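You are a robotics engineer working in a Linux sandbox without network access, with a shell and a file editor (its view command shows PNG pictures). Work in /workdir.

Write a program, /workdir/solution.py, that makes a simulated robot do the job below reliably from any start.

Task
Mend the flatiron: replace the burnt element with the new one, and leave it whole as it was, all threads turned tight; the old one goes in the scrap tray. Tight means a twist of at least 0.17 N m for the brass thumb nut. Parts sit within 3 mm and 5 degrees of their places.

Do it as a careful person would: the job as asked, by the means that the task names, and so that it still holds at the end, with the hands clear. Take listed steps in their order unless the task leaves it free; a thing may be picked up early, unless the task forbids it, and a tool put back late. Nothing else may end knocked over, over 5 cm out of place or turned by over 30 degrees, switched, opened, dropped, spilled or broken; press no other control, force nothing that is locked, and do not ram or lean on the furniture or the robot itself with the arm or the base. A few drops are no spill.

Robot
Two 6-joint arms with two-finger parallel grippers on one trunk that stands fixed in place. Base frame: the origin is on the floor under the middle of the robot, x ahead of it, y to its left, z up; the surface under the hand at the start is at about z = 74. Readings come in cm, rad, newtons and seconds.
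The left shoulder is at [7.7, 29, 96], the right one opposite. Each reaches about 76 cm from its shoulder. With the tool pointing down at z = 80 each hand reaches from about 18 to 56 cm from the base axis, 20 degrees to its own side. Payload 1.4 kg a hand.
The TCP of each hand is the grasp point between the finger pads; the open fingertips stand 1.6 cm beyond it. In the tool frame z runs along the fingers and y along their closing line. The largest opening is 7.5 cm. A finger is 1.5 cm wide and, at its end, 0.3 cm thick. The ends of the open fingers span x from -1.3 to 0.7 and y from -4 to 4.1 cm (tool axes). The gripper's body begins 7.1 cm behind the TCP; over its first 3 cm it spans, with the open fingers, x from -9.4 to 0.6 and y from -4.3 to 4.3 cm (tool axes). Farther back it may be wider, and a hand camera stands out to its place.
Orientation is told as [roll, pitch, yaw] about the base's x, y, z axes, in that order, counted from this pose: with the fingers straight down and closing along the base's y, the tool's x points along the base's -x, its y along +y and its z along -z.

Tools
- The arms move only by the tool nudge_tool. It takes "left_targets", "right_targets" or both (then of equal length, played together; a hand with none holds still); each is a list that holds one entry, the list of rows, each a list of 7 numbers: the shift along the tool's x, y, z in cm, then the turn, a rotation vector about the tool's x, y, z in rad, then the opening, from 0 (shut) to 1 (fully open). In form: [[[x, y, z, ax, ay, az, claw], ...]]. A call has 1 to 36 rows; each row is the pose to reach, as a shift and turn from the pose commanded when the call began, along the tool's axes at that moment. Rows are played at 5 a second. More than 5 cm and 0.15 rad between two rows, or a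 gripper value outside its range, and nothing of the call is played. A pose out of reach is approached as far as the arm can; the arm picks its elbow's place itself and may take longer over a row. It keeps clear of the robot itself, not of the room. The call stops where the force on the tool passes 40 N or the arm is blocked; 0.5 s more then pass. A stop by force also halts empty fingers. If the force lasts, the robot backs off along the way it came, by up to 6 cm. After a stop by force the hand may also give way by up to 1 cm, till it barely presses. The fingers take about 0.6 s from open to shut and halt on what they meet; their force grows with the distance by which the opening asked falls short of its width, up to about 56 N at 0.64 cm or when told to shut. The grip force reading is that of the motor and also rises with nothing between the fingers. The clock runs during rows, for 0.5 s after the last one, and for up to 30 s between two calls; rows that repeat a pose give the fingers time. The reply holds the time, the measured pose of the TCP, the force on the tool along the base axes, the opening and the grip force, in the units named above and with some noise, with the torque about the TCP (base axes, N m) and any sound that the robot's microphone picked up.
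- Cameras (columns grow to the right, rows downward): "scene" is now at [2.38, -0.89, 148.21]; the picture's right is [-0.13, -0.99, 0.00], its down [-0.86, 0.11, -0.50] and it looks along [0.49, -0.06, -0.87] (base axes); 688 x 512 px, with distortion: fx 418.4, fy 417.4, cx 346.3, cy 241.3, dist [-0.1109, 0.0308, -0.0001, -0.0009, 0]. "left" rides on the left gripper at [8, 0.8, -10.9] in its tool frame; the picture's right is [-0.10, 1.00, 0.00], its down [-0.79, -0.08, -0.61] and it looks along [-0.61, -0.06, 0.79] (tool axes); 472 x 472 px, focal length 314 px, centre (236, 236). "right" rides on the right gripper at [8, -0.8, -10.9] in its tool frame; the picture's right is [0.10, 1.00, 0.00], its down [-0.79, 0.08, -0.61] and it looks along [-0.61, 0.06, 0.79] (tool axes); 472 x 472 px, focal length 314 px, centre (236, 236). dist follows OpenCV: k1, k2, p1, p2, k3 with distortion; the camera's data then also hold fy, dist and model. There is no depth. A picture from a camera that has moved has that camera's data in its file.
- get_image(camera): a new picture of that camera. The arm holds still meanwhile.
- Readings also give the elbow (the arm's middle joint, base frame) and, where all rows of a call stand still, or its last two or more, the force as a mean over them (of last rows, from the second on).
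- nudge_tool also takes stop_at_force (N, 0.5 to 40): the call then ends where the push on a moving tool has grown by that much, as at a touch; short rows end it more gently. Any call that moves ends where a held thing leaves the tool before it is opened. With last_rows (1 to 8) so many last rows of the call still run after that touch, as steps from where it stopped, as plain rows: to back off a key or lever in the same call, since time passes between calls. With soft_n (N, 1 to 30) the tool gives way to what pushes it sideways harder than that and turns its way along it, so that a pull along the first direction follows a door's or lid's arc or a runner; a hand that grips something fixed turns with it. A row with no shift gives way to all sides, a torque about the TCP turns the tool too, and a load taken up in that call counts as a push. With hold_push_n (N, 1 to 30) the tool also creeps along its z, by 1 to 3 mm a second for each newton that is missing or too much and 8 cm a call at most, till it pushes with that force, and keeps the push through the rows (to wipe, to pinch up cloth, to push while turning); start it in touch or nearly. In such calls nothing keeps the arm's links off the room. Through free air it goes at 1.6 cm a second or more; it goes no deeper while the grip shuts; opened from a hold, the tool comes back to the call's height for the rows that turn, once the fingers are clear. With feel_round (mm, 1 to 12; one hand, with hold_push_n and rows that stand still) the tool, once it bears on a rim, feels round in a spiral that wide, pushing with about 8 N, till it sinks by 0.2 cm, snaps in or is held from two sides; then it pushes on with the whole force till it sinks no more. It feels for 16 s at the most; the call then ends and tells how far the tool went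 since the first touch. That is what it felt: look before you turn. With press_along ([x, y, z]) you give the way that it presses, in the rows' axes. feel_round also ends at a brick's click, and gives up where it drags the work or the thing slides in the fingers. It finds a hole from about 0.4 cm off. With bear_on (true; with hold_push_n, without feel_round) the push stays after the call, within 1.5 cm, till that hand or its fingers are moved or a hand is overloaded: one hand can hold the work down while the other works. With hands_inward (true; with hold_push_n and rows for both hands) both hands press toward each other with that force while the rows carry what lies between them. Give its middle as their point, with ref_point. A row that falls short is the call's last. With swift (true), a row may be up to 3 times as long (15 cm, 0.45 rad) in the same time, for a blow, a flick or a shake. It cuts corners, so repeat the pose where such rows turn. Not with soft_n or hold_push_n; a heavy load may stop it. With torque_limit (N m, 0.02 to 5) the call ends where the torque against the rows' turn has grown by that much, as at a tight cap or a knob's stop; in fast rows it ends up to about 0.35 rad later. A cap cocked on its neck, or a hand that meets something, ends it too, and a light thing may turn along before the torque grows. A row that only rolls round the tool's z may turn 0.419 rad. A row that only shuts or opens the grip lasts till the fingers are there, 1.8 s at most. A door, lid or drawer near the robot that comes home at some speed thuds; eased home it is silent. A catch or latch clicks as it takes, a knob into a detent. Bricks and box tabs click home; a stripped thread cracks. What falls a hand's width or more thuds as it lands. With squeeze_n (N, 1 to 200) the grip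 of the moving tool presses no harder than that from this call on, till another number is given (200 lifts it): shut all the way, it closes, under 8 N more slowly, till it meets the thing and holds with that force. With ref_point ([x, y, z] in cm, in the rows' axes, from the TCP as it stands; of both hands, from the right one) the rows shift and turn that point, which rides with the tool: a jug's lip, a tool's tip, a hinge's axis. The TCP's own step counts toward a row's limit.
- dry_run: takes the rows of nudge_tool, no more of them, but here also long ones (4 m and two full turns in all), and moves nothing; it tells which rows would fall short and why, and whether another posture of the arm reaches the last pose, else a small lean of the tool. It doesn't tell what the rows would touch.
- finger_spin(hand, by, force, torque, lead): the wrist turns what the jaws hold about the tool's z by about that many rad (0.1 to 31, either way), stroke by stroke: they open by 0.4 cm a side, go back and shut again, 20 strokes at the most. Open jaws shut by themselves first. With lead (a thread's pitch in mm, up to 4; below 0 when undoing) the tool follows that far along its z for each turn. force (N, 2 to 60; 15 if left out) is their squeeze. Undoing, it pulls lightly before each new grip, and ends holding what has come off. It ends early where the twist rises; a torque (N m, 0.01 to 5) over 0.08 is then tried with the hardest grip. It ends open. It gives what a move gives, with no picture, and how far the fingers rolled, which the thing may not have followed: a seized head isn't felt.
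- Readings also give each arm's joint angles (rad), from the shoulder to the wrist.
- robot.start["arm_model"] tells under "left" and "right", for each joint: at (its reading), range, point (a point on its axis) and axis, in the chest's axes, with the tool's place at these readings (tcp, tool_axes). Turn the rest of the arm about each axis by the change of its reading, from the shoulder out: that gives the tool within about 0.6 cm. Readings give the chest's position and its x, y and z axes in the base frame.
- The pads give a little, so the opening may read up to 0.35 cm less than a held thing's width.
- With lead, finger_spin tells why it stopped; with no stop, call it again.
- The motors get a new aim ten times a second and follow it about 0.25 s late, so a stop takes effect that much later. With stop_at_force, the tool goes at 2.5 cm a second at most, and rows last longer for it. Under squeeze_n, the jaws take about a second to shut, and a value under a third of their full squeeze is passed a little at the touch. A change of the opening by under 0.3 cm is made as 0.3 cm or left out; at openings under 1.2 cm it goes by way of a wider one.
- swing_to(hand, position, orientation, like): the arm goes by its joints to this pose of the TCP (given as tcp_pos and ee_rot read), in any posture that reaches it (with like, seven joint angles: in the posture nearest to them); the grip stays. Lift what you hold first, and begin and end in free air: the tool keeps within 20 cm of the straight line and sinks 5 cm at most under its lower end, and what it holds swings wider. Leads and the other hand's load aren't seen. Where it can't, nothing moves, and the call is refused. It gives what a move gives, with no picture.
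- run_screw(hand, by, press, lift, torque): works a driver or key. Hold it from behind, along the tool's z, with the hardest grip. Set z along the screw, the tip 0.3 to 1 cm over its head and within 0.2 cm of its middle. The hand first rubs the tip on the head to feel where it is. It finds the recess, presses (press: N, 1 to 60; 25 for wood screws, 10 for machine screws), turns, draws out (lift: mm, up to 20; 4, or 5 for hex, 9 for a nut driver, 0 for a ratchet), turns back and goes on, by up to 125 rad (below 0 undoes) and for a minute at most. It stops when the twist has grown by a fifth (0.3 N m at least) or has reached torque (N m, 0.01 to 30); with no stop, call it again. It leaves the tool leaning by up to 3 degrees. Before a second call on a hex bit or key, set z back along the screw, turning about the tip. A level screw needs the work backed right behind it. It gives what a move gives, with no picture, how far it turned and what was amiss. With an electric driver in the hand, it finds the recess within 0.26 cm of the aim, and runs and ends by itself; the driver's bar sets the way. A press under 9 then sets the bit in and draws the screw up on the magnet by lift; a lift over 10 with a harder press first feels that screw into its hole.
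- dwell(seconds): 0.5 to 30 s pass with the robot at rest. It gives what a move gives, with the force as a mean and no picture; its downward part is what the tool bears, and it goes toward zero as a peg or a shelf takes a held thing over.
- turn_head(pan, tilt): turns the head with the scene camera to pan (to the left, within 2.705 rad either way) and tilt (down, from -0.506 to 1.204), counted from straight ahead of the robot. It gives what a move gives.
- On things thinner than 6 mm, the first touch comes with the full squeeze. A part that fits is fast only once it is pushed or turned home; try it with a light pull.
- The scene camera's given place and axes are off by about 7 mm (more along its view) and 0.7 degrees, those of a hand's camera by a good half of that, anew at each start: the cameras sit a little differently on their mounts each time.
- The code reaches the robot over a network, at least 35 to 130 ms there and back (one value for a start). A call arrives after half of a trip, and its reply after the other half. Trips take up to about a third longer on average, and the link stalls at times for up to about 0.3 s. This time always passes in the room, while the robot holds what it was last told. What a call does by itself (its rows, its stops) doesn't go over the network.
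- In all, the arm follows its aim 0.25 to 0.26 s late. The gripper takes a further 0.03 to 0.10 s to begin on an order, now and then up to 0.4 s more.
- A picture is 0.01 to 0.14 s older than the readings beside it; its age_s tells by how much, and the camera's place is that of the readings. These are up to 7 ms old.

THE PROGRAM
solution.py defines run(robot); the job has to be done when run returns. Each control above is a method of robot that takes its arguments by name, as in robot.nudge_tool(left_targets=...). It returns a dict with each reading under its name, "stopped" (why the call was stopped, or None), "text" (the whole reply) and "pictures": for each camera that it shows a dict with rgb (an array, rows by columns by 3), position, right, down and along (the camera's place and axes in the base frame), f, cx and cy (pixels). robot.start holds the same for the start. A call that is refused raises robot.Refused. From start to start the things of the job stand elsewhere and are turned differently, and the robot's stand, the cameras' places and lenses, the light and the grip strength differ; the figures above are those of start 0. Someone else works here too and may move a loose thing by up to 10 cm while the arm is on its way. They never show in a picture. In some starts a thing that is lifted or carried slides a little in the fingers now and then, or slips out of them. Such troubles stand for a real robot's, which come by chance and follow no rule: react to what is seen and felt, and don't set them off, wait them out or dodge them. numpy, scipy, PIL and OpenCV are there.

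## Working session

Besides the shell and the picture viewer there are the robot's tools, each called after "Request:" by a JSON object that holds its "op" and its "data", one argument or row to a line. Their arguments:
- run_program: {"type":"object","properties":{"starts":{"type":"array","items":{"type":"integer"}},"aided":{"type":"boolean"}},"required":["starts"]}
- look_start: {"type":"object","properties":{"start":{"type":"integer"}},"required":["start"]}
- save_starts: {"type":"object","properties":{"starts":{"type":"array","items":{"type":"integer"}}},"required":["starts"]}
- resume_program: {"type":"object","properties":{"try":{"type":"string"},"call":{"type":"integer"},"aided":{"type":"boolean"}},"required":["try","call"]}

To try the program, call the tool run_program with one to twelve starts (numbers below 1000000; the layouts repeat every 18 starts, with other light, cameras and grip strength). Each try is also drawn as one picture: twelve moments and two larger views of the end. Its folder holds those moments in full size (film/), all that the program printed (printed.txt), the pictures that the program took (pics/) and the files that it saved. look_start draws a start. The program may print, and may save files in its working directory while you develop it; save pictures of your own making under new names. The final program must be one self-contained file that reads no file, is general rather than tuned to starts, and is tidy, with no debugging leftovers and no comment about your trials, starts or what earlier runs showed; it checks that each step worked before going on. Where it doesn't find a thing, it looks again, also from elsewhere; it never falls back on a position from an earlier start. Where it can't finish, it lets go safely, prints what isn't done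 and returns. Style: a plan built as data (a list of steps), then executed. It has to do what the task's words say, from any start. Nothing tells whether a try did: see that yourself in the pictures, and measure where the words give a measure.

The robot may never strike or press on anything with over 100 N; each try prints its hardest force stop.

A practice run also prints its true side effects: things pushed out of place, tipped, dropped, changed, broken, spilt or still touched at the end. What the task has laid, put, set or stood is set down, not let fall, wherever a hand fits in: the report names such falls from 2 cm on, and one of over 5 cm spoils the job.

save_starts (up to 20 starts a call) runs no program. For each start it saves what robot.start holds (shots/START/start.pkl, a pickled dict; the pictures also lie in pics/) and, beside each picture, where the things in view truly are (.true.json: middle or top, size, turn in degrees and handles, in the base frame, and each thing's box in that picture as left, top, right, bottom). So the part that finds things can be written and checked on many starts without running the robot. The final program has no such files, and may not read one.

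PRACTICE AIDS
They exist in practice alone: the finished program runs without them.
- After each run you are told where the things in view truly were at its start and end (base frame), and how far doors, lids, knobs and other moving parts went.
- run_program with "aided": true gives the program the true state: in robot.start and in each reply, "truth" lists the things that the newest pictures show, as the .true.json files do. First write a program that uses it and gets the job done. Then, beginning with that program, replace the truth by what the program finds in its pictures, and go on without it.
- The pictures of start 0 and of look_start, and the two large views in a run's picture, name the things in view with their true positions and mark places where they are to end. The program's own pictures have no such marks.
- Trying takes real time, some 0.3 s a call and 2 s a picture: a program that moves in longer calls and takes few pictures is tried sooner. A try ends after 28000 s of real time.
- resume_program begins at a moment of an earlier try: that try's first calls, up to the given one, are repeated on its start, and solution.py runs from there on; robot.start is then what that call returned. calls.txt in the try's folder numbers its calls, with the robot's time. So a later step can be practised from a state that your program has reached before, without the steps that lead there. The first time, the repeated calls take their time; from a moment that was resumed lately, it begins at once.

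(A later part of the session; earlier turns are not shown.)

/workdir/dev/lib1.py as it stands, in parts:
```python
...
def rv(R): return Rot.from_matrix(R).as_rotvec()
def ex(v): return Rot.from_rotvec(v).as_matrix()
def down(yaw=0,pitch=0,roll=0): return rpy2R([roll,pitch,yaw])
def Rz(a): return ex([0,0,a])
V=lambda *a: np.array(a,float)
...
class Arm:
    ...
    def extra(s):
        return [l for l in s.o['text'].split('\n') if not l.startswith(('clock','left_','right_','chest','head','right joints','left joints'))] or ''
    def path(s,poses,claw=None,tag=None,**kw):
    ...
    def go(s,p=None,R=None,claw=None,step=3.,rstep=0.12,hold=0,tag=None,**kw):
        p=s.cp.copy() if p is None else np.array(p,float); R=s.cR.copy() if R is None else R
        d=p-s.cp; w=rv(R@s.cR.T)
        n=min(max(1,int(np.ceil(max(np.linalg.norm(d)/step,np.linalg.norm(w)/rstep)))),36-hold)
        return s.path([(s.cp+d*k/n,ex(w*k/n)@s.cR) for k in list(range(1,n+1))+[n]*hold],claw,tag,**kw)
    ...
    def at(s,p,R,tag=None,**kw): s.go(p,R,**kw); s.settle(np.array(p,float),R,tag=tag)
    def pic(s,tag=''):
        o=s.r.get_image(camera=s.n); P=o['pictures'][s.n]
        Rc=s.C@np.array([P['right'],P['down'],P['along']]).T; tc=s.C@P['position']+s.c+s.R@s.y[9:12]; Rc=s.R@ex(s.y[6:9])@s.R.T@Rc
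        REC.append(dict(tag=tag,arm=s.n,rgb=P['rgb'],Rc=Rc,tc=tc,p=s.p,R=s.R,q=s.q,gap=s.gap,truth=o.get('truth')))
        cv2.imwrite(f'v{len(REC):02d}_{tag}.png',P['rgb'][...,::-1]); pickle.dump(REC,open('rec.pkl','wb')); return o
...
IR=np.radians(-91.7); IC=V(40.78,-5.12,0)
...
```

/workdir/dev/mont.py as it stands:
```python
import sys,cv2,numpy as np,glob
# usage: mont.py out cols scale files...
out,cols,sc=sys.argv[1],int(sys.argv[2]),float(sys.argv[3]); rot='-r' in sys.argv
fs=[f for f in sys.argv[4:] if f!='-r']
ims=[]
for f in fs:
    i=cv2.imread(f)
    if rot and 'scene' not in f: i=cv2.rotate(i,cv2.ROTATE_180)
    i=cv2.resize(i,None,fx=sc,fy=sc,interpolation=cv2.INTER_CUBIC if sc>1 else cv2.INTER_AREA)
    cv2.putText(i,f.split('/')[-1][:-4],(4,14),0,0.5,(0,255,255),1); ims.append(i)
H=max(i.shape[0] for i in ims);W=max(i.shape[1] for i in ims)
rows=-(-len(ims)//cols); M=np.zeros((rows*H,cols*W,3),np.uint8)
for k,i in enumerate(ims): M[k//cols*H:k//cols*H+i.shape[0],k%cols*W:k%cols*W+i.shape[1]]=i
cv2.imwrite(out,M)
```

```bash
cd /workdir; cut -c1-220 runs/010_start0/printed.txt | head -70; python dev/mont.py view/m.png 3 0.8 -r runs/010_start0/v0[1-9]*.png
```

```text
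carry r t 434.8 37 p [27.2   7.69 90.51] err [ 0.2  -0.31  0.2 ] [-0.9 -1.2  0.3] F [-2.4 -1.5 -5.4] T [ 0.02 -0.06 -0.01] gap 3.58 gf 45.5 
low r t 436.6 40 p [26.9   7.68 79.36] err [-0.1  -0.32  0.36] [-1.  -1.1  0.3] F [-0.2 -0.5 -4.3] T [ 0.02 -0.03  0.01] gap 3.58 gf 45.0 
   T pressure plate [27.1, 6.1, 77.3] [15.9, 9.0, 1.6] -91.0 1 [76.3, 78.3]
   T thermostat [27.1, 8.0, 79.5] [2.8, 2.8, 4.3] -92.0 1 [77.3, 81.7]
   T burnt element [27.1, 7.2, 77.2] [18.6, 9.1, 1.9] -91.0 1 [76.0, 78.3]
set r t 437.5 42 p [26.97  7.64 79.01] err [-0.03 -0.36  0.51] [-0.9 -1.3  0.3] F [-0.9 -0.4 -5.2] T [ 0.04 -0.04 -0.03] gap 3.58 gf 45.4 
   T pressure plate [27.1, 6.1, 77.0] [15.9, 9.0, 1.6] -91.0 1 [76.0, 77.9]
   T thermostat [27.1, 8.0, 79.1] [2.8, 2.8, 4.3] -92.0 1 [76.9, 81.3]
   T burnt element [27.1, 7.3, 76.8] [18.6, 9.1, 1.9] -91.0 1 [75.7, 78.0]
set r t 438.3 43 p [26.89  7.58 78.44] err [-0.11 -0.42  0.44] [-1.1 -1.2  0.3] F [ 0.2 -0.5 -3.9] T [ 0.01 -0.04  0.  ] gap 3.58 gf 44.7 
   T pressure plate [27.0, 6.0, 76.4] [15.9, 9.0, 1.6] -91.0 1 [75.4, 77.4]
   T thermostat [27.1, 8.0, 78.5] [2.8, 2.8, 4.3] -92.0 1 [76.3, 80.7]
   T burnt element [27.1, 7.2, 76.3] [18.6, 9.1, 1.9] -91.0 1 [75.1, 77.4]
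set r t 439.1 45 p [26.87  7.61 78.19] err [-0.13 -0.39  0.69] [-0.9 -1.1  0.2] F [-0.9  0.2 -4.4] T [0.01 0.01 0.02] gap 3.58 gf 44.9 
   T pressure plate [27.0, 6.0, 76.2] [15.9, 9.0, 1.6] -91.0 1 [75.2, 77.2]
   T thermostat [27.1, 8.0, 78.3] [2.8, 2.8, 4.3] -92.0 1 [76.1, 80.5]
   T burnt element [27.1, 7.2, 76.0] [18.6, 9.1, 1.9] -91.0 1 [74.9, 77.2]
set r t 439.9 46 p [26.89  7.66 78.1 ] err [-0.11 -0.34  1.1 ] [-0.7 -1.   0.3] F [-0.6 -1.6 -2. ] T [0.11 0.05 0.  ] gap 3.58 gf 44.8 
   T pressure plate [27.0, 6.1, 76.1] [15.9, 9.0, 1.6] -91.0 1 [75.2, 77.0]
   T thermostat [27.1, 8.1, 78.3] [2.8, 2.8, 4.3] -92.0 1 [76.1, 80.4]
   T burnt element [27.1, 7.3, 76.0] [18.6, 9.1, 1.9] -91.0 1 [74.9, 77.0]
set r t 440.7 49 p [26.93  7.8  78.04] err [-0.07 -0.2   1.54] [-0.3 -0.9  0.2] F [ 1.2 -0.1 -1.6] T [ 0.14  0.09 -0.01] gap 3.58 gf 45.1 
   T pressure plate [27.0, 6.2, 76.0] [15.9, 9.0, 1.6] -91.0 1 [75.2, 76.9]
   T thermostat [27.0, 8.1, 78.2] [2.8, 2.8, 4.3] -92.0 1 [76.0, 80.4]
   T burnt element [27.0, 7.4, 75.9] [18.6, 9.1, 1.9] -91.0 1 [74.9, 76.9]
set r t 441.5 51 p [26.89  7.78 77.95] err [-0.11 -0.22  1.95] [-0.1 -0.6  0.1] F [-0.5 -2.3 -0.7] T [-0.04  0.13  0.04] gap 3.58 gf 45.0 
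   T pressure plate [27.0, 6.2, 76.0] [15.9, 9.0, 1.6] -92.0 0 [75.2, 76.8]
   T thermostat [27.1, 8.1, 78.2] [2.8, 2.8, 4.3] -92.0 0 [76.0, 80.3]
   T burnt element [27.0, 7.4, 75.9] [18.6, 9.1, 1.9] -92.0 0 [74.9, 76.8]
set at [26.89  7.78 77.95]
open r t 442.5 54 p [26.78  7.98 77.95] err [-0.22 -0.02  1.95] [ 0.1 -0.6  0.1] F [-1.5 -1.1  1. ] T [-0.01 -0.02  0.05] gap 5.08 gf 0.2 
   T pressure plate [27.0, 6.2, 76.0] [15.9, 9.0, 1.6] -92.0 0 [75.2, 76.8]
   T thermostat [27.1, 8.1, 78.1] [2.8, 2.8, 4.3] -92.0 0 [76.0, 80.3]
   T burnt element [27.0, 7.4, 75.8] [18.6, 9.1, 1.9] -92.0 0 [74.9, 76.8]
over 11 r t 454.2 63 p [27.1  11.93 80.19] err [-0.37  0.13  1.8 ] [ 0.7  0.1 -0.1] F [ 1.   0.3 -0.3] T [0.01 0.   0.02] gap 2.58 gf 0.0 
in 6 r t 460.1 75 p [26.95 11.83 77.96] err [-0.4   0.29  2.14] [ 0.9 -0.1 -0.3] F [-1.8  0.   0.9] T [0.01 0.01 0.04] gap 2.58 gf 0.1 
   T pressure plate [27.0, 6.2, 76.0] [15.9, 9.0, 1.6] -92.0 0 [75.2, 76.8]
   T thermostat [27.1, 8.1, 78.1] [2.8, 2.8, 4.3] -92.0 0 [76.0, 80.3]
   T burnt element [27.0, 7.4, 75.8] [18.6, 9.1, 1.9] -92.0 0 [74.9, 76.8]
spread 0.45 r t 461.2 80 p [27.   11.88 77.99] err [-0.35  0.34  2.16] [ 1.2 -0.1 -0.2] F [0.7 0.  1.8] T [-0.05 -0.04  0.01] gap 3.37 gf 0.1 
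   T pressure plate [27.0, 6.2, 76.0] [15.9, 9.0, 1.6] -92.0 0 [75.2, 76.8]
   T thermostat [27.1, 8.1, 78.1] [2.8, 2.8, 4.3] -92.0 0 [76.0, 80.3]
   T burnt element [27.0, 7.3, 75.8] [18.6, 9.1, 1.9] -92.0 0 [74.9, 76.8]
spread 0.5 r t 462.6 83 p [26.94 11.75 77.96] err [-0.41  0.21  2.14] [ 0.7 -0.  -0.2] F [-0.5 -0.5  1.7] T [-0.03 -0.03  0.01] gap 3.77 gf 0.1 
   T pressure plate [27.0, 6.1, 76.0] [15.9, 9.0, 1.6] -92.0 0 [75.2, 76.8]
   T thermostat [27.1, 8.1, 78.1] [2.8, 2.8, 4.3] -92.0 0 [76.0, 80.3]
   T burnt element [27.0, 7.4, 75.8] [18.6, 9.1, 1.9] -91.0 0 [74.9, 76.8]
spread 0.55 r t 463.9 87 p [26.95 11.72 77.97] err [-0.4   0.18  2.15] [ 0.7  0.1 -0.2] F [-0.2 -1.3  0.5] T [ 0.   -0.01  0.01] gap 4.16 gf 0.0 
   T pressure plate [26.9, 5.8, 76.0] [15.9, 9.0, 1.6] -93.0 0 [75.2, 76.8]
   T thermostat [27.0, 7.8, 78.1] [2.8, 2.8, 4.3] -93.0 0 [76.0, 80.3]
   T burnt element [27.0, 7.6, 75.8] [18.6, 9.1, 1.9] -91.0 0 [74.9, 76.8]
spread 0.6 r t 464.7 89 p [26.95 11.68 77.99] err [-0.4   0.14  2.17] [ 0.6  0.1 -0.2] F [-0.9 -0.3  0.8] T [ 0.02 -0.01  0.  ] gap 4.46 gf 0.1 
   T pressure plate [26.8, 5.7, 76.0] [15.9, 9.0, 1.6] -93.0 0 [75.2, 76.8]
   T thermostat [27.0, 7.7, 78.1] [2.8, 2.8, 4.3] -93.0 0 [76.0, 80.3]
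   T burnt element [27.0, 7.6, 75.8] [18.6, 9.1, 1.9] -91.0 0 [74.9, 76.8]
spread 0.65 r t 465.6 92 p [26.93 11.64 77.96] err [-0.42  0.1   2.13] [ 0.4  0.3 -0.2] F [-0.4 -1.4  1.7] T [-0.01 -0.04 -0.01] gap 4.85 gf 0.1 
   T pressure plate [26.8, 5.4, 76.0] [15.9, 9.0, 1.6] -94.0 0 [75.2, 76.8]
   T thermostat [27.0, 7.4, 78.1] [2.8, 2.8, 4.3] -94.0 0 [76.0, 80.3]
   T burnt element [27.1, 7.8, 75.8] [18.6, 9.1, 1.9] -91.0 0 [74.9, 76.8]
spread 0.7 r t 467.0 96 p [26.9  11.62 77.91] err [-0.46  0.08  2.08] [ 0.5 -0.  -0.2] F [0.3 1.2 1.1] T [-0.04  0.01 -0.03] gap 5.26 gf 0.0 
   T pressure plate [26.8, 5.2, 76.0] [15.9, 9.0, 1.6] -94.0 0 [75.2, 76.8]
   T thermostat [27.0, 7.2, 78.1] [2.8, 2.8, 4.3] -94.0 0 [76.0, 80.3]
   T burnt element [27.1, 7.9, 75.8] [18.6, 9.1, 1.9] -91.0 0 [74.9, 76.8]
spread 0.75 r t 468.3 100 p [26.91 11.61 77.93] err [-0.44  0.07  2.1 ] [ 0.3  0.2 -0.2] F [-1.2 -1.3  1.6] T [ 0.06 -0.04  0.02] gap 5.64 gf 0.0 
   T pressure plate [26.8, 4.8, 76.0] [15.9, 9.0, 1.6] -94.0 0 [75.2, 76.8]
   T thermostat [27.0, 6.8, 78.1] [2.8, 2.8, 4.3] -94.0 0 [76.0, 80.3]
   T burnt element [27.1, 8.2, 75.8] [18.6, 9.1, 1.9] -91.0 0 [74.9, 76.8]
spread 0.8 r t 469.1 102 p [26.89 11.59 77.93] err [-0.46  0.05  2.1 ] [ 0.4  0.1 -0.2] F [-0.3 -0.1  1.8] T [-0.05  0.01  0.04] gap 6.01 gf 0.0 
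   T pressure plate [26.8, 4.8, 76.0] [15.9, 9.0, 1.6] -94.0 0 [75.2, 76.8]
   T thermostat [27.0, 6.8, 78.1] [2.8, 2.8, 4.3] -94.0 0 [76.0, 80.3]
```

View /workdir/view/m.png

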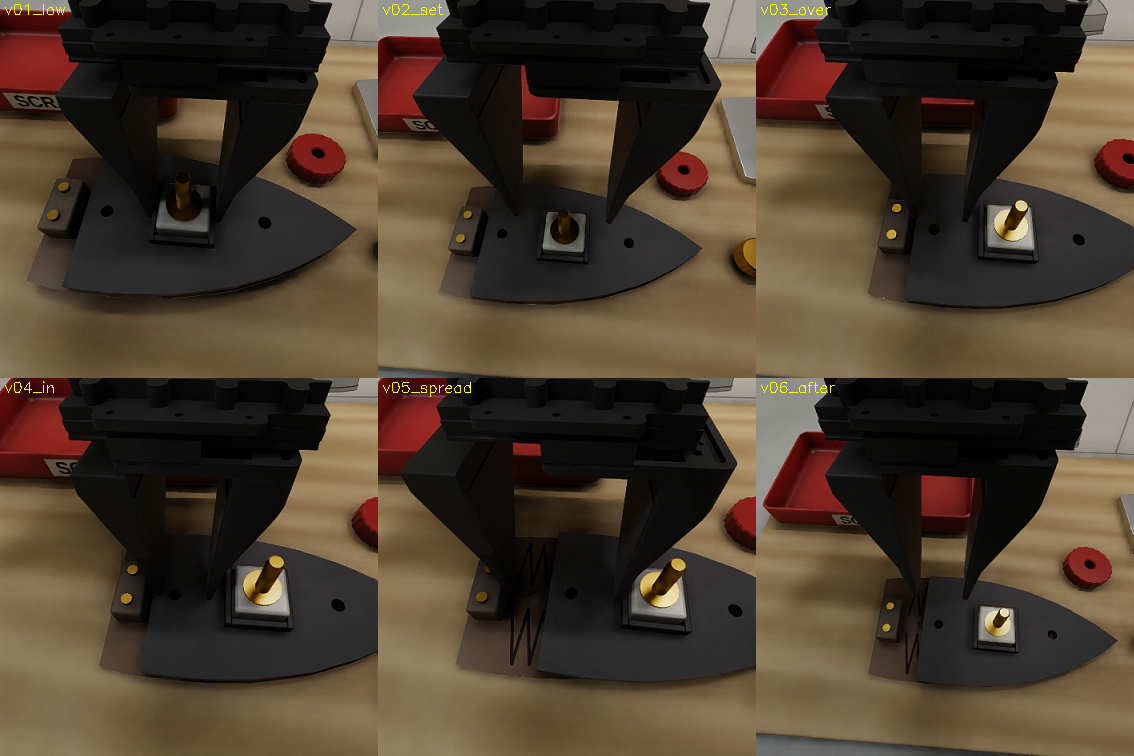

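```bash
cd /workdir
cat > dev/e10.py <<'E'
def probe(A,p0,R,offs,name,dz=1.6):
    for d in offs:
        A.at(p0+V(*d,0),R); a=A.p.copy(); o=A.o
        t={k['name']:k for k in o['truth']}; nm=[k for k in t if name in k][0]
        rel=np.array(t[nm]['centre'])-t['soleplate']['centre']
        o=A.go(A.cp-[0,0,dz],step=.3); t={k['name']:k for k in o['truth']}
        print(name,'off',d,'got',(a-p0).round(2),'rel',rel,'moved',(A.p-a).round(2),'rot',np.degrees(rv(A.R@R.T)).round(1),'F',A.F,'sole',t['soleplate']['centre'],t['soleplate']['yaw'],t['soleplate']['tilt'],'part',t[nm]['foot_top_z'],t[nm]['tilt'],flush=True)
        A.go(A.cp+[0,0,dz+.3],step=.5)
def run(robot):
    global IC,IR
    A=Arm(robot,'right'); IC=V(37.9,-17.45,0); IR=np.radians(-91.2)
    A.claw=0; R=down(IR+np.pi/2,.17); R=ex(np.radians([.3,-.5,.4]))@R; A.pic('start')
    p0=V(38.11,-16.44,78.55+11.5)
    probe(A,p0,R,[(0,0),(.12,0),(-.12,0),(.2,0),(-.2,0),(.3,0),(-.3,0),(0,0),(0,.15),(0,-.15),(0,.25),(0,-.25),(0,.35),(0,-.35)],'burnt')
    A.pic('end')
E
cat dev/lib1.py dev/e10.py > solution.py; grep -n "" runs/008_start0/calls.txt | sed -n 168,280p | awk '{printf "%s ",$0; if(NR%6==0) print ""}' | cut -c1-250; cut -c1-130 runs/008_start0/printed.txt | grep -v "^   T"
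```

```text
168:168 296.4 s get_image 169:169 297.3 s nudge_tool 170:170 298.1 s nudge_tool 171:171 298.9 s nudge_tool 172:172 299.7 s nudge_tool 173:173 300.5 s nudge_tool 
174:174 301.3 s nudge_tool 175:175 302.1 s nudge_tool 176:176 302.2 s get_image 177:177 303.7 s nudge_tool 178:178 304.5 s nudge_tool 179:179 304.6 s get_image 
180:180 306.2 s nudge_tool 181:181 306.3 s get_image 182:182 307.1 s nudge_tool 183:183 307.9 s nudge_tool 184:184 308.7 s nudge_tool 185:185 309.7 s nudge_tool 
186:186 310.8 s nudge_tool 187:187 312.4 s nudge_tool 188:188 312.4 s get_image 189:189 314.3 s nudge_tool 190:190 316.3 s nudge_tool 191:191 317.1 s nudge_tool 
192:192 317.1 s get_image 193:193 318.8 s nudge_tool 194:194 320.2 s nudge_tool 195:195 321.0 s nudge_tool 196:196 321.1 s get_image 197:197 322.3 s nudge_tool 
198:198 323.7 s nudge_tool 199:199 324.7 s nudge_tool 200:200 325.5 s nudge_tool 201:201 325.6 s get_image 202:202 326.8 s nudge_tool 203:203 327.6 s nudge_tool 
204:204 328.4 s nudge_tool 205:205 329.1 s nudge_tool 206:206 329.9 s nudge_tool 207:207 330.8 s nudge_tool 208:208 331.6 s nudge_tool 209:209 332.4 s nudge_tool 
210:210 333.2 s nudge_tool 211:211 333.2 s get_image 212:212 334.9 s nudge_tool 213:213 334.9 s get_image 214:214 335.7 s nudge_tool 215:215 336.6 s nudge_tool 
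216:216 337.4 s nudge_tool 217:217 338.4 s nudge_tool 218:218 339.4 s nudge_tool 219:219 341.2 s nudge_tool 220:220 341.2 s get_image 221:221 343.5 s nudge_tool 
222:222 345.5 s nudge_tool 223:223 346.3 s nudge_tool 224:224 347.1 s nudge_tool 225:225 347.2 s get_image 226:226 348.8 s nudge_tool 227:227 349.8 s nudge_tool 
228:228 350.6 s nudge_tool 229:229 350.7 s get_image 230:230 352.1 s nudge_tool 231:231 353.9 s nudge_tool 232:232 355.1 s nudge_tool 233:233 355.9 s nudge_tool 
234:234 356.0 s get_image 235:235 357.2 s nudge_tool 236:236 358.0 s nudge_tool 237:237 358.8 s nudge_tool 238:238 359.6 s nudge_tool 239:239 360.4 s nudge_tool 
240:240 361.2 s nudge_tool 241:241 361.3 s get_image 242:242 363.2 s nudge_tool 243:243 363.3 s get_image 244:244 364.2 s nudge_tool 245:245 365.0 s nudge_tool 
246:246 365.8 s nudge_tool 247:247 366.8 s nudge_tool 248:248 367.8 s nudge_tool 249:249 370.4 s nudge_tool 250:250 370.5 s get_image 251:251 373.5 s nudge_tool 
252:252 375.5 s nudge_tool 253:253 376.3 s nudge_tool 254:254 377.1 s nudge_tool 255:255 377.9 s nudge_tool 256:256 378.7 s nudge_tool 257:257 378.9 s get_image 
258:258 380.5 s nudge_tool 259:259 381.7 s nudge_tool 260:260 382.5 s nudge_tool 261:261 382.6 s get_image 262:262 383.8 s nudge_tool 263:263 386.2 s nudge_tool 
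264:264 386.3 s get_image 265:265 388.1 s nudge_tool 266:266 388.2 s get_image 267:267 390.4 s nudge_tool 268:268 390.5 s get_image 269:269 392.9 s nudge_tool 
270:270 393.0 s get_image 271:271 394.9 s nudge_tool 272:272 394.9 s get_image 273:273 396.8 s nudge_tool 274:274 397.1 s get_image 275:275 399.9 s nudge_tool 
276:276 400.0 s get_image 277:277 402.0 s nudge_tool 278:278 402.1 s get_image 279:279 407.8 s nudge_tool 
at 1 r t 304.5 572 p [ 38.   -16.52  85.5 ] err [ 0.16 -0.05  0.14] [ 0.3 -0.1 -0.4] F [0.7 0.2 0.1] T [ 0.02 -0.03  0.  ] gap 4.0
grip r t 306.2 576 p [ 37.87 -16.47  85.34] err [ 0.04 -0.   -0.02] [ 0.2  0.3 -0.1] F [ 0.2 -1.1  0. ] T [ 0.01 -0.02  0.03] gap 
lift r t 307.1 579 p [ 37.78 -16.54  85.37] err [-0.06 -0.08 -0.49] [ 0.   0.4 -0.1] F [-0.3  0.1 -2. ] T [-0.03 -0.01 -0.01] gap 
lift r t 307.9 581 p [ 37.76 -16.5   85.73] err [-0.07 -0.03 -0.62] [-0.1  0.6 -0.1] F [-0.2 -0.2 -1.3] T [ 0.04 -0.01  0.02] gap 
lift r t 308.7 583 p [ 37.77 -16.5   86.24] err [-0.06 -0.04 -0.61] [ 0.1  0.3 -0.2] F [ 0.4 -0.1 -1.1] T [-0.01 -0.01  0.01] gap 
lift r t 309.7 587 p [ 37.81 -16.53  87.33] err [-0.03 -0.06 -0.53] [-0.   0.6 -0.1] F [-0.1  0.2 -1.5] T [ 0.02 -0.01  0.04] gap 
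lift r t 310.8 590 p [ 37.85 -16.54  88.3 ] err [ 0.01 -0.07 -0.56] [ 0.   0.4 -0.2] F [-0.2  0.7 -1.4] T [-0.02 -0.03 -0.03] gap 
lift r t 312.4 595 p [ 37.79 -16.59  92.72] err [-0.04 -0.13 -0.64] [-0.1  0.7 -0.2] F [-0.8 -0.3 -2. ] T [ 0.02 -0.02  0.01] gap 
carry r t 314.3 598 p [ 27.04 -19.97  93.24] err [ 0.04  0.03 -0.12] [ 0.   0.4 -0.3] F [ 1.6  0.5 -1.7] T [ 0.01 -0.01  0.02] gap
set r t 318.8 604 p [ 27.1  -19.91  80.21] err [0.03 0.17 0.62] [ 0.4  0.2 -0.3] F [-0.8  0.3  7.3] T [0.01 0.12 0.03] gap 2.56 gf
at 8 r t 333.2 615 p [ 37.95 -16.47  82.17] err [-0.01  0.03 -0.21] [ 0.4  0.2 -0.1] F [0.2 0.3 0.4] T [-0.04  0.03 -0.02] gap 5.6
grip r t 334.9 617 p [ 37.9  -16.49  82.24] err [-0.05  0.01 -0.13] [ 0.1  0.3 -0.1] F [ 1.  -0.7  0.2] T [ 0.03  0.03 -0.02] gap 
lift r t 335.7 619 p [ 37.8  -16.55  82.55] err [-0.15 -0.04 -0.32] [ 0.1  0.5 -0. ] F [ 0.3  0.3 -0.9] T [-0.02 -0.02 -0.03] gap 
lift r t 336.6 620 p [ 37.83 -16.53  83.01] err [-0.13 -0.02 -0.36] [ 0.1  0.4 -0. ] F [-0.3  0.5 -1.1] T [ 0.02 -0.02  0.  ] gap 
lift r t 337.4 620 p [ 37.8  -16.54  83.53] err [-0.16 -0.03 -0.34] [ 0.1  0.4 -0. ] F [-0.8  0.4 -0.2] T [0.   0.   0.05] gap 3.9
lift r t 338.4 621 p [ 37.81 -16.6   84.55] err [-0.14 -0.09 -0.32] [ 0.1  0.5 -0. ] F [-0.3  0.  -0.4] T [-0.04  0.    0.02] gap 
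lift r t 339.4 622 p [ 37.82 -16.57  85.45] err [-0.14 -0.06 -0.42] [ 0.1  0.5 -0. ] F [ 0.3  0.1 -0.2] T [ 0.02  0.02 -0.01] gap 
lift r t 341.2 624 p [ 37.91 -16.51  90.99] err [-0.05  0.   -0.38] [0.  0.5 0.1] F [-0.9 -0.4 -1. ] T [ 0.01 -0.03  0.02] gap 3.9
carry r t 343.5 626 p [33.09 -2.11 91.51] err [ 0.09 -0.11  0.14] [0.7 0.1 0. ] F [-0.1 -1.4 -0.6] T [0.01 0.02 0.03] gap 3.91 gf 
set r t 348.8 633 p [33.08 -1.9  76.85] err [0.11 0.25 0.81] [ 0.3 -0.1 -0.5] F [-0.3  1.   2.8] T [ 0.01  0.07 -0.06] gap 3.91 gf
at 5 r t 361.2 644 p [ 37.94 -16.41  81.07] err [-0.06  0.03  0.04] [ 0.2 -0.  -0.2] F [-0.8 -0.4  0.4] T [-0.01  0.03  0.03] gap 
grip r t 363.2 649 p [ 37.87 -16.45  81.05] err [-0.13 -0.02  0.03] [ 0.1  0.4 -0.2] F [-1.2 -0.2  0. ] T [ 0.05 -0.05  0.  ] gap 
lift r t 364.2 652 p [ 37.78 -16.57  81.15] err [-0.21 -0.14 -0.37] [-0.1  0.8 -0.3] F [-1.  -0.9 -1.2] T [-0.01 -0.03 -0.03] gap 
lift r t 365.0 653 p [ 37.71 -16.56  81.31] err [-0.28 -0.13 -0.71] [-0.3  1.  -0.2] F [ 1.4  1.5 -1.8] T [ 0.01  0.01 -0.02] gap 
lift r t 365.8 654 p [ 37.76 -16.65  81.87] err [-0.23 -0.22 -0.66] [-0.3  1.1 -0.3] F [ 0.2  0.4 -2. ] T [-0.07 -0.01 -0.03] gap 
lift r t 366.8 656 p [ 37.74 -16.54  82.87] err [-0.26 -0.11 -0.65] [-0.3  1.  -0.2] F [ 0.1 -0.1 -1.9] T [-0.01  0.01 -0.02] gap 
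lift r t 367.8 658 p [ 37.8  -16.52  83.82] err [-0.2  -0.09 -0.7 ] [-0.3  1.1 -0.2] F [ 0.8  0.4 -2.6] T [ 0.01  0.   -0.01] gap 
lift r t 370.4 662 p [ 37.96 -16.54  93.57] err [-0.04 -0.1  -0.76] [-0.3  1.2 -0.2] F [-0.2 -0.3 -1.9] T [-0.01  0.02  0.  ] gap 
carry r t 373.5 666 p [ 31.   -37.87  93.98] err [-0.    0.13 -0.34] [ 0.5  1.  -0.4] F [-0.1 -0.6 -1.2] T [-0.01 -0.02 -0.04] gap
set r t 380.5 674 p [ 31.28 -38.07  80.51] err [-0.22  0.26  0.24] [ 0.8  0.7 -0.1] F [-0.6  1.1  3.5] T [ 0.09  0.29 -0.01] gap 4
```

Request:
{"op": "resume_program", "data": {
  "try": "009_start0",
  "call": 302,
  "aided": true
}}

```text
start 0: the program ran to its end; ended at 537 s after 104 calls; force stops 0; side effects: di weight is still touched; picture: runs/011_start0/film.png
truly, at the start (base frame, cm): soleplate middle [40.8, -5.1, 80.9], turned -92.0 degrees; new element middle [43.9, -39.2, 76.6], turned -91.0 degrees; chrome cover middle [40.8, -5.1, 78.0], turned -92.0 degrees; red heat knob middle [40.8, -4.1, 80.9], turned -92.0 degrees; black iron handle middle [40.8, -3.9, 82.9], turned -92.0 degrees; brass thumb nut middle [40.9, 0.6, 86.3], turned -92.0 degrees; brass thumb nut middle [40.7, -8.8, 86.3], turned -92.0 degrees; scrap top [43.5, 20.1, 75.3], turned -91.0 degrees; iron repair board middle [34.2, -8.8, 74.8], turned -91.0 degrees; scrap tray middle [43.5, 20.1, 76.3], turned -91.0 degrees; iron leaflet middle [59.9, -9.1, 87.3], turned -91.0 degrees
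truly, at the end (base frame, cm): soleplate middle [37.7, -17.2, 80.9], turned -92.0 degrees; new element middle [43.9, -39.2, 76.6], turned -91.0 degrees; pressure plate middle [37.5, -18.6, 88.5], turned -91.0 degrees; thermostat middle [37.5, -16.7, 90.7], turned -91.0 degrees; chrome cover middle [30.9, -38.6, 77.2], turned -92.0 degrees; red heat knob middle [33.4, -1.6, 75.5], turned -92.0 degrees; black iron handle middle [27.0, -19.2, 77.5], turned -92.0 degrees; brass thumb nut middle [26.3, -5.4, 75.7], turned -14.0 degrees; brass thumb nut middle [26.3, -11.3, 75.7], turned -15.0 degrees; burnt element middle [37.5, -17.4, 88.4], turned -91.0 degrees; scrap top [43.5, 20.1, 75.3], turned -91.0 degrees; iron repair board middle [34.2, -8.8, 74.8], turned -91.0 degrees; iron leaflet middle [59.9, -9.1, 87.3], turned -91.0 degrees; scrap tray middle [43.5, 20.1, 76.3], turned -91.0 degrees
.07] rel [-0.2  0.1  7.1] moved [ 0.14  0.03 -1.14] rot [ 0.1 -0.6  0. ] F [ 0.2 -0.8 -3.7] sole [37.7, -17.2, 80.9] -92.0 0 part [85.7, 88.0] 1
burnt off (0.12, 0) got [ 0.15 -0.02  0.07] rel [0.  0.2 7.3] moved [-0.01  0.03 -1.28] rot [ 0.1 -0.5 -0.1] F [ 0.7  0.1 -5.2] sole [37.7, -17.2, 80.9] -92.0 0 part [85.7, 88.0] 1
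burnt off (-0.12, 0) got [-0.15 -0.04  0.06] rel [-0.3  0.   7.2] moved [ 0.07  0.01 -0.32] rot [-0.1 -0.6  0.1] F [2.5 1.3 3.4] sole [37.7, -17.2, 80.9] -92.0 0 part [86.8, 88.9] 1
burnt off (0.2, 0) got [ 0.19  0.01 -0.02] rel [0.  0.2 7.1] moved [-0.06  0.07 -0.39] rot [0.8 0.  0.1] F [ 2.  -1.5  2.7] sole [37.7, -17.2, 80.9] -92.0 0 part [86.5, 88.9] 1
burnt off (-0.2, 0) got [-0.25  0.01  0.05] rel [-0.4  0.1  7.2] moved [ 0.05  0.01 -0.28] rot [ 0.1 -0.9 -0.1] F [3.9 1.1 1.3] sole [37.7, -17.2, 80.9] -92.0 0 part [86.7, 89.0] 2
burnt off (0.3, 0) got [ 0.31 -0.03  0.02] rel [0.1 0.2 7.2] moved [ 0.13  0.05 -0.33] rot [-0.1 -0.3  0.1] F [4.  1.4 5.3] sole [37.7, -17.2, 80.9] -92.0 0 part [86.8, 88.9] 1
burnt off (-0.3, 0) got [-0.35 -0.01  0.05] rel [-0.5  0.1  7.2] moved [ 0.14  0.04 -0.33] rot [ 0.1 -0.5 -0.2] F [2.1 1.4 3.6] sole [37.7, -17.2, 80.9] -92.0 0 part [86.7, 89.0] 1
burnt off (0, 0) got [ 0.03 -0.02  0.01] rel [-0.2  0.2  7.2] moved [ 0.15  0.02 -1.48] rot [-0.1 -0.3  0.1] F [ 0.6 -0.2 -4.4] sole [37.7, -17.2, 80.9] -92.0 0 part [85.6, 87.7] 1
burnt off (0, 0.15) got [-0.05  0.11  0.02] rel [-0.2  0.2  7.2] moved [-0.   -0.04 -0.29] rot [ 0.1 -0.7 -0.1] F [2.1 1.  3.5] sole [37.7, -17.2, 80.9] -92.0 0 part [86.7, 89.0] 1
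burnt off (0, -0.15) got [-0.05 -0.21  0.04] rel [-0.2  0.   7.2] moved [ 0.07  0.15 -0.45] rot [ 0.8 -0.7  0.2] F [ 1.9 -1.4  3.7] sole [37.7, -17.2, 80.9] -92.0 0 part [86.4, 89.0] 2
burnt off (0, 0.25) got [ 0.01  0.22 -0.07] rel [-0.2  0.3  7.1] moved [ 0.04  0.07 -0.19] rot [ 0.1 -0.4  0. ] F [3.2 1.5 3.7] sole [37.7, -17.2, 80.9] -92.0 0 part [86.8, 89.0] 1
burnt off (0, -0.25) got [ 0.   -0.3   0.07] rel [-0.2 -0.1  7.2] moved [ 0.19  0.05 -1.45] rot [ 0.1 -0.6 -0.1] F [ 1.1  0.3 -4.4] sole [37.7, -17.2, 80.9] -92.0 0 part [85.6, 87.8] 1
burnt off (0, 0.35) got [-0.08  0.37 -0.08] rel [-0.2  0.5  7.1] moved [ 0.17  0.03 -0.18] rot [ 0.1 -0.2 -0.1] F [2.4 2.  3.8] sole [37.7, -17.2, 80.9] -92.0 0 part [86.8, 89.0] 1
burnt off (0, -0.35) got [-0.05 -0.41  0.02] rel [-0.3 -0.2  7.2] moved [ 0.16  0.07 -0.27] rot [ 0.3 -0.9 -0. ] F [2.9 0.8 3.7] sole [37.7, -17.2, 80.9] -92.0 0 part [86.7, 89.1] 2
```

```bash
cd /workdir
cat > dev/e11.py <<'E'
def rep(A,o,tag,a,R,name='burnt'):
    t={k['name']:k for k in o['truth']}; nm=[k for k in t if name in k][0]
    print(tag,'t',o['clock'],'at',(A.p-a).round(2),'rot',np.degrees(rv(A.R@R.T)).round(1),'F',A.F,'sole',t['soleplate']['centre'],t['soleplate']['yaw'],t['soleplate']['tilt'],'part',t[nm]['foot_top_z'],t[nm]['tilt'],A.extra(),flush=True)
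def run(robot):
    global IC,IR
    A=Arm(robot,'right'); IC=V(37.9,-17.45,0); IR=np.radians(-91.2)
    A.claw=0; R=down(IR+np.pi/2,.17); R=ex(np.radians([.3,-.5,.4]))@R; A.pic('start')
    p0=V(38.2,-16.5,78.55+11.5)
    cases=[(.35,0,0),(0,.4,0),(-.3,-.25,.03)]
    for dx,dy,da in cases:
        A.at(p0+V(dx,dy,0),Rz(da)@R); rep(A,A.o,'own hover',p0,R)
        o=A.go(A.cp-[0,0,1.0],step=.3); rep(A,o,' down',p0,R)
        c=A.cp.copy(); cR=A.cR.copy()
        for r in (.25,.45,.65,.85):
            o=A.path([(c+r*V(np.cos(k*.785),np.sin(k*.785),0),Rz(r*.06*np.sin(k*1.77))@cR) for k in range(1,13)]+[(c,cR)]); rep(A,o,f' wiggle {r}',p0,R)
            if A.p[2]<p0[2]-.7: break
        o=A.go(A.cp-[0,0,1.0],step=.3); rep(A,o,' down',p0,R)
        A.go(A.cp+[0,0,2.4],step=.5)
    for dx,dy,da in cases:
        A.at(p0+V(dx,dy,0),Rz(da)@R); rep(A,A.o,'feel hover',p0,R)
        o=A.go(hold=2,hold_push_n=3,feel_round=6,press_along=list(map(float,A.cR.T@V(0,0,-1)))); rep(A,o,' felt',p0,R)
        A.go(A.cp*[1,1,0]+[0,0,p0[2]+1],step=.7); rep(A,A.o,' up',p0,R)
    A.pic('end')
E
cat dev/lib1.py dev/e11.py > solution.py
```

```text
(no output)
```

Request:
{"op": "resume_program", "data": {
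  "try": "009_start0",
  "call": 302,
  "aided": true
}}

```text
start 0: the program ran to its end; ended at 557 s after 64 calls; force stops 0; side effects: di weight is still touched; picture: runs/012_start0/film.png
truly, at the start (base frame, cm): soleplate middle [40.8, -5.1, 80.9], turned -92.0 degrees; new element middle [43.9, -39.2, 76.6], turned -91.0 degrees; chrome cover middle [40.8, -5.1, 78.0], turned -92.0 degrees; red heat knob middle [40.8, -4.1, 80.9], turned -92.0 degrees; black iron handle middle [40.8, -3.9, 82.9], turned -92.0 degrees; brass thumb nut middle [40.9, 0.6, 86.3], turned -92.0 degrees; brass thumb nut middle [40.7, -8.8, 86.3], turned -92.0 degrees; scrap top [43.5, 20.1, 75.3], turned -91.0 degrees; iron repair board middle [34.2, -8.8, 74.8], turned -91.0 degrees; scrap tray middle [43.5, 20.1, 76.3], turned -91.0 degrees; iron leaflet middle [59.9, -9.1, 87.3], turned -91.0 degrees
truly, at the end (base frame, cm): soleplate middle [38.2, -16.8, 80.9], turned -91.0 degrees; new element middle [43.9, -39.2, 76.6], turned -91.0 degrees; pressure plate middle [37.1, -18.8, 88.6], turned -90.0 degrees; thermostat middle [37.1, -16.8, 90.8], turned -90.0 degrees; chrome cover middle [30.9, -38.6, 77.2], turned -92.0 degrees; red heat knob middle [33.4, -1.6, 75.5], turned -92.0 degrees; black iron handle middle [27.0, -19.2, 77.5], turned -92.0 degrees; brass thumb nut middle [26.3, -5.4, 75.7], turned -14.0 degrees; brass thumb nut middle [26.3, -11.3, 75.7], turned -15.0 degrees; burnt element middle [37.1, -17.6, 88.5], turned -90.0 degrees; scrap top [43.5, 20.1, 75.3], turned -91.0 degrees; iron repair board middle [34.2, -8.8, 74.8], turned -91.0 degrees; iron leaflet middle [59.9, -9.1, 87.3], turned -91.0 degrees; scrap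 tray middle [43.5, 20.1, 76.3], turned -91.0 degrees
8 -0.37 -0.3 ] rot [-0.1  0.6  2. ] F [-3.5 -1.3 -2.2] sole [37.6, -16.6, 80.9] -92.0 0 part [86.9, 88.8] 0 
 down t 484.2 at [-0.8  -0.32 -0.31] rot [-0.1  0.2  1.8] F [0.7 1.2 4.2] sole [37.6, -16.6, 80.9] -92.0 0 part [86.8, 88.8] 0 
feel hover t 494.0 at [ 0.34  0.01 -0.06] rot [ 0.   0.1 -0.2] F [ 0.9  0.8 -4.5] sole [37.6, -16.6, 80.9] -92.0 0 part [86.9, 89.1] 1 
None r t 511.0 207 p [ 38.7  -16.04  82.7 ] err [ 0.14  0.39 -7.08] [-0.5  1.9  0.3] F [-1.  -0.7 -4.7] T [0.   0.02 0.03] gap 3.58 gf 44.4 ['the right tool went since the first touch: [0.29, 0.48, -7.11]']
 felt t 511.0 at [ 0.5   0.46 -7.35] rot [-0.3  2.1  0.1] F [-1.  -0.7 -4.7] sole [38.1, -16.7, 80.9] -91.0 0 part [79.7, 81.9] 2 ['the right tool went since the first touch: [0.29, 0.48, -7.11]']
 up t 514.0 at [1.08 0.56 0.16] rot [-0.   1.3  0. ] F [-2.1 -1.  -5.9] sole [38.1, -16.7, 80.9] -91.0 0 part [87.2, 89.3] 1 
feel hover t 518.1 at [-0.02  0.41 -0.07] rot [0.2 0.  0.3] F [ 0.6 -0.1 -4. ] sole [38.1, -16.7, 80.9] -91.0 0 part [86.9, 89.0] 1 
None r t 530.0 262 p [ 38.9  -16.08  87.66] err [ 1.63 -0.14 -2.96] [-0.1 -0.4 -0.2] F [-1.4  0.4 -3.7] T [-0.01 -0.01 -0.08] gap 3.58 gf 45.1 ['the right tool went since the first touch: [0.77, 0.01, -2.12]', 'stopped in row 3 (right hand): it sank and bears again, or is held from two sides; the commanded pose is now the measured one']
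 felt t 530.0 at [ 0.7   0.42 -2.39] rot [0.1 0.9 0.4] F [-1.4  0.4 -3.7] sole [38.2, -16.8, 80.9] -91.0 0 part [84.7, 86.8] 1 ['the right tool went since the first touch: [0.77, 0.01, -2.12]', 'stopped in row 3 (right hand): it sank and bears again, or is held from two sides; the commanded pose is now the measured one']
 up t 531.6 at [ 0.88  0.46 -0.21] rot [-0.1  1.5  0.4] F [ 0.8 -0.4 -5. ] sole [38.2, -16.8, 80.9] -91.0 0 part [86.8, 88.9] 1 
feel hover t 538.1 at [-0.34 -0.28 -0.03] rot [0.1 0.4 1.6] F [ 0.7 -0.7 -4.6] sole [38.2, -16.8, 80.9] -91.0 0 part [87.0, 89.0] 0 
None r t 555.7 338 p [ 37.41 -17.18  89.78] err [ 0.01 -0.48 -1.24] [-0.4 -0.6  0.2] F [-0.6 -0.3 -3.9] T [-0.04  0.01 -0.02] gap 3.58 gf 44.4 ['the right tool went since the first touch: [-0.49, -0.56, -0.01]']
 felt t 555.7 at [-0.79 -0.68 -0.27] rot [ 0.2 -0.2  1.6] F [-0.6 -0.3 -3.9] sole [38.2, -16.8, 80.9] -91.0 0 part [86.8, 88.9] 1 ['the right tool went since the first touch: [-0.49, -0.56, -0.01]']
 up t 556.7 at [-0.51 -0.46  0.44] rot [ 0.1 -0.3  1.6] F [-2.1 -0.2 -5.5] sole [38.2, -16.8, 80.9] -91.0 0 part [87.4, 89.6] 1
```

```bash
cd /workdir; cut -c1-200 runs/012_start0/printed.txt | head -24
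```

```text
own hover t 435.5 at [0.35 0.03 0.05] rot [-0.1 -0.3  0.2] F [ 1.8  0.3 -4.4] sole [37.7, -17.2, 80.9] -92.0 0 part [87.0, 89.2] 1 
 down t 436.9 at [ 0.39 -0.06 -0.23] rot [ 0.  -0.5  0. ] F [2.3 0.3 2.3] sole [37.7, -17.2, 80.9] -92.0 0 part [86.8, 89.0] 1 
 wiggle 0.25 t 440.1 at [ 0.18 -0.12 -0.9 ] rot [0.  0.2 0. ] F [-0.7 -0.5 -5.6] sole [37.7, -17.2, 80.9] -92.0 0 part [86.2, 88.3] 1 
 down t 441.5 at [ 0.21 -0.04 -1.71] rot [ 0.1  0.3 -0.1] F [-0.2  0.3 -5.7] sole [37.7, -17.2, 80.9] -92.0 0 part [85.3, 87.4] 1 
own hover t 447.1 at [-0.03  0.37  0.08] rot [-0.1 -0.1 -0.2] F [-0.4  0.8 -4.4] sole [37.7, -17.2, 80.9] -92.0 0 part [87.1, 89.2] 1 
 down t 448.5 at [ 0.17  0.48 -0.21] rot [ 0.1 -0.6 -0.3] F [ 1.2  0.9 -1.7] sole [37.7, -17.2, 80.9] -92.0 0 part [86.8, 89.0] 1 
 wiggle 0.25 t 451.6 at [ 0.01  0.42 -0.27] rot [-0.3 -0.6 -0.5] F [-0.3 -0.3 -2.6] sole [37.7, -17.2, 80.9] -92.0 0 part [86.8, 88.9] 1 
 wiggle 0.45 t 454.9 at [-0.28  0.36 -0.26] rot [-0.2 -0.1 -0.2] F [-1.7  0.4 -3.2] sole [37.7, -17.2, 80.9] -92.0 0 part [86.8, 88.9] 1 
 wiggle 0.65 t 458.1 at [-0.36  0.5  -0.28] rot [-0.4  0.1 -0. ] F [-1.2 -0.1 -2.9] sole [37.7, -17.2, 80.9] -92.0 0 part [86.8, 88.8] 1 
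 wiggle 0.85 t 461.3 at [ 0.03  0.49 -0.92] rot [-0.5 -0.9  0. ] F [-1.1 -0.3 -5.5] sole [37.6, -16.6, 80.9] -92.0 0 part [86.1, 88.3] 2 
 down t 462.7 at [ 0.    0.46 -1.67] rot [-0.6 -0.5 -0.1] F [-0.3  0.2 -4.1] sole [37.6, -16.6, 80.9] -92.0 0 part [85.3, 87.5] 1 
own hover t 468.3 at [-0.3  -0.22  0.02] rot [ 0.2 -0.2  1.8] F [-1.7 -0.3 -4.4] sole [37.6, -16.6, 80.9] -92.0 0 part [87.0, 89.2] 1 
 down t 469.7 at [-0.25 -0.3  -0.26] rot [ 0.1 -0.2  1.7] F [1.9 0.7 2. ] sole [37.6, -16.6, 80.9] -92.0 0 part [86.8, 89.0] 1 
 wiggle 0.25 t 473.0 at [-0.29 -0.42 -0.22] rot [ 0.2 -0.5  1.7] F [-0.9  0.3 -2. ] sole [37.6, -16.6, 80.9] -92.0 0 part [86.7, 89.0] 1 
 wiggle 0.45 t 476.2 at [-0.54 -0.46 -0.27] rot [ 0.1 -0.3  1.8] F [-2.3 -0.6 -1.1] sole [37.6, -16.6, 80.9] -92.0 0 part [86.8, 89.0] 1 
 wiggle 0.65 t 479.4 at [-0.62 -0.41 -0.26] rot [-0.2 -0.4  2.1] F [ 1.2  0.1 -1.1] sole [37.6, -16.6, 80.9] -92.0 0 part [86.8, 88.9] 1 
 wiggle 0.85 t 482.8 at [-0.88 -0.37 -0.3 ] rot [-0.1  0.6  2. ] F [-3.5 -1.3 -2.2] sole [37.6, -16.6, 80.9] -92.0 0 part [86.9, 88.8] 0 
 down t 484.2 at [-0.8  -0.32 -0.31] rot [-0.1  0.2  1.8] F [0.7 1.2 4.2] sole [37.6, -16.6, 80.9] -92.0 0 part [86.8, 88.8] 0 
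feel hover t 494.0 at [ 0.34  0.01 -0.06] rot [ 0.   0.1 -0.2] F [ 0.9  0.8 -4.5] sole [37.6, -16.6, 80.9] -92.0 0 part [86.9, 89.1] 1 
None r t 511.0 207 p [ 38.7  -16.04  82.7 ] err [ 0.14  0.39 -7.08] [-0.5  1.9  0.3] F [-1.  -0.7 -4.7] T [0.   0.02 0.03] gap 3.58 gf 44.4 ['the right tool went since the first touch: [0.29, 0.48, -7
 felt t 511.0 at [ 0.5   0.46 -7.35] rot [-0.3  2.1  0.1] F [-1.  -0.7 -4.7] sole [38.1, -16.7, 80.9] -91.0 0 part [79.7, 81.9] 2 ['the right tool went since the first touch: [0.29, 0.48, -7.11]']
 up t 514.0 at [1.08 0.56 0.16] rot [-0.   1.3  0. ] F [-2.1 -1.  -5.9] sole [38.1, -16.7, 80.9] -91.0 0 part [87.2, 89.3] 1 
feel hover t 518.1 at [-0.02  0.41 -0.07] rot [0.2 0.  0.3] F [ 0.6 -0.1 -4. ] sole [38.1, -16.7, 80.9] -91.0 0 part [86.9, 89.0] 1 
None r t 530.0 262 p [ 38.9  -16.08  87.66] err [ 1.63 -0.14 -2.96] [-0.1 -0.4 -0.2] F [-1.4  0.4 -3.7] T [-0.01 -0.01 -0.08] gap 3.58 gf 45.1 ['the right tool went since the first touch: [0.77, 0.01,
```

```bash
cd /workdir
ls runs/008_start0; python dev/mont.py view/m.png 4 0.85 -r runs/008_start0/v*handle_{above,up,set}.png runs/008_start0/v*knob_{above,up,set}.png runs/008_start0/v*cover_{above,at,grip,up,low,set}.png
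```

```text
calls.txt
film
film.png
pics
printed.txt
rec.pkl
solution.py
v01_handle_above.png
v02_handle_at.png
v03_handle_grip.png
v04_handle_up.png
v05_handle_low.png
v06_handle_set.png
v07_knob_above.png
v08_knob_at.png
v09_knob_grip.png
v10_knob_up.png
v11_knob_low.png
v12_knob_set.png
v13_cover_above.png
v14_cover_at.png
v15_cover_grip.png
v16_cover_up.png
v17_cover_low.png
v18_cover_set.png
v19_inner.png
v20_inner.png
v21_inner.png
v22_inner.png
v23_inner.png
v24_inner.png
v25_inner.png
v26_inner.png
```

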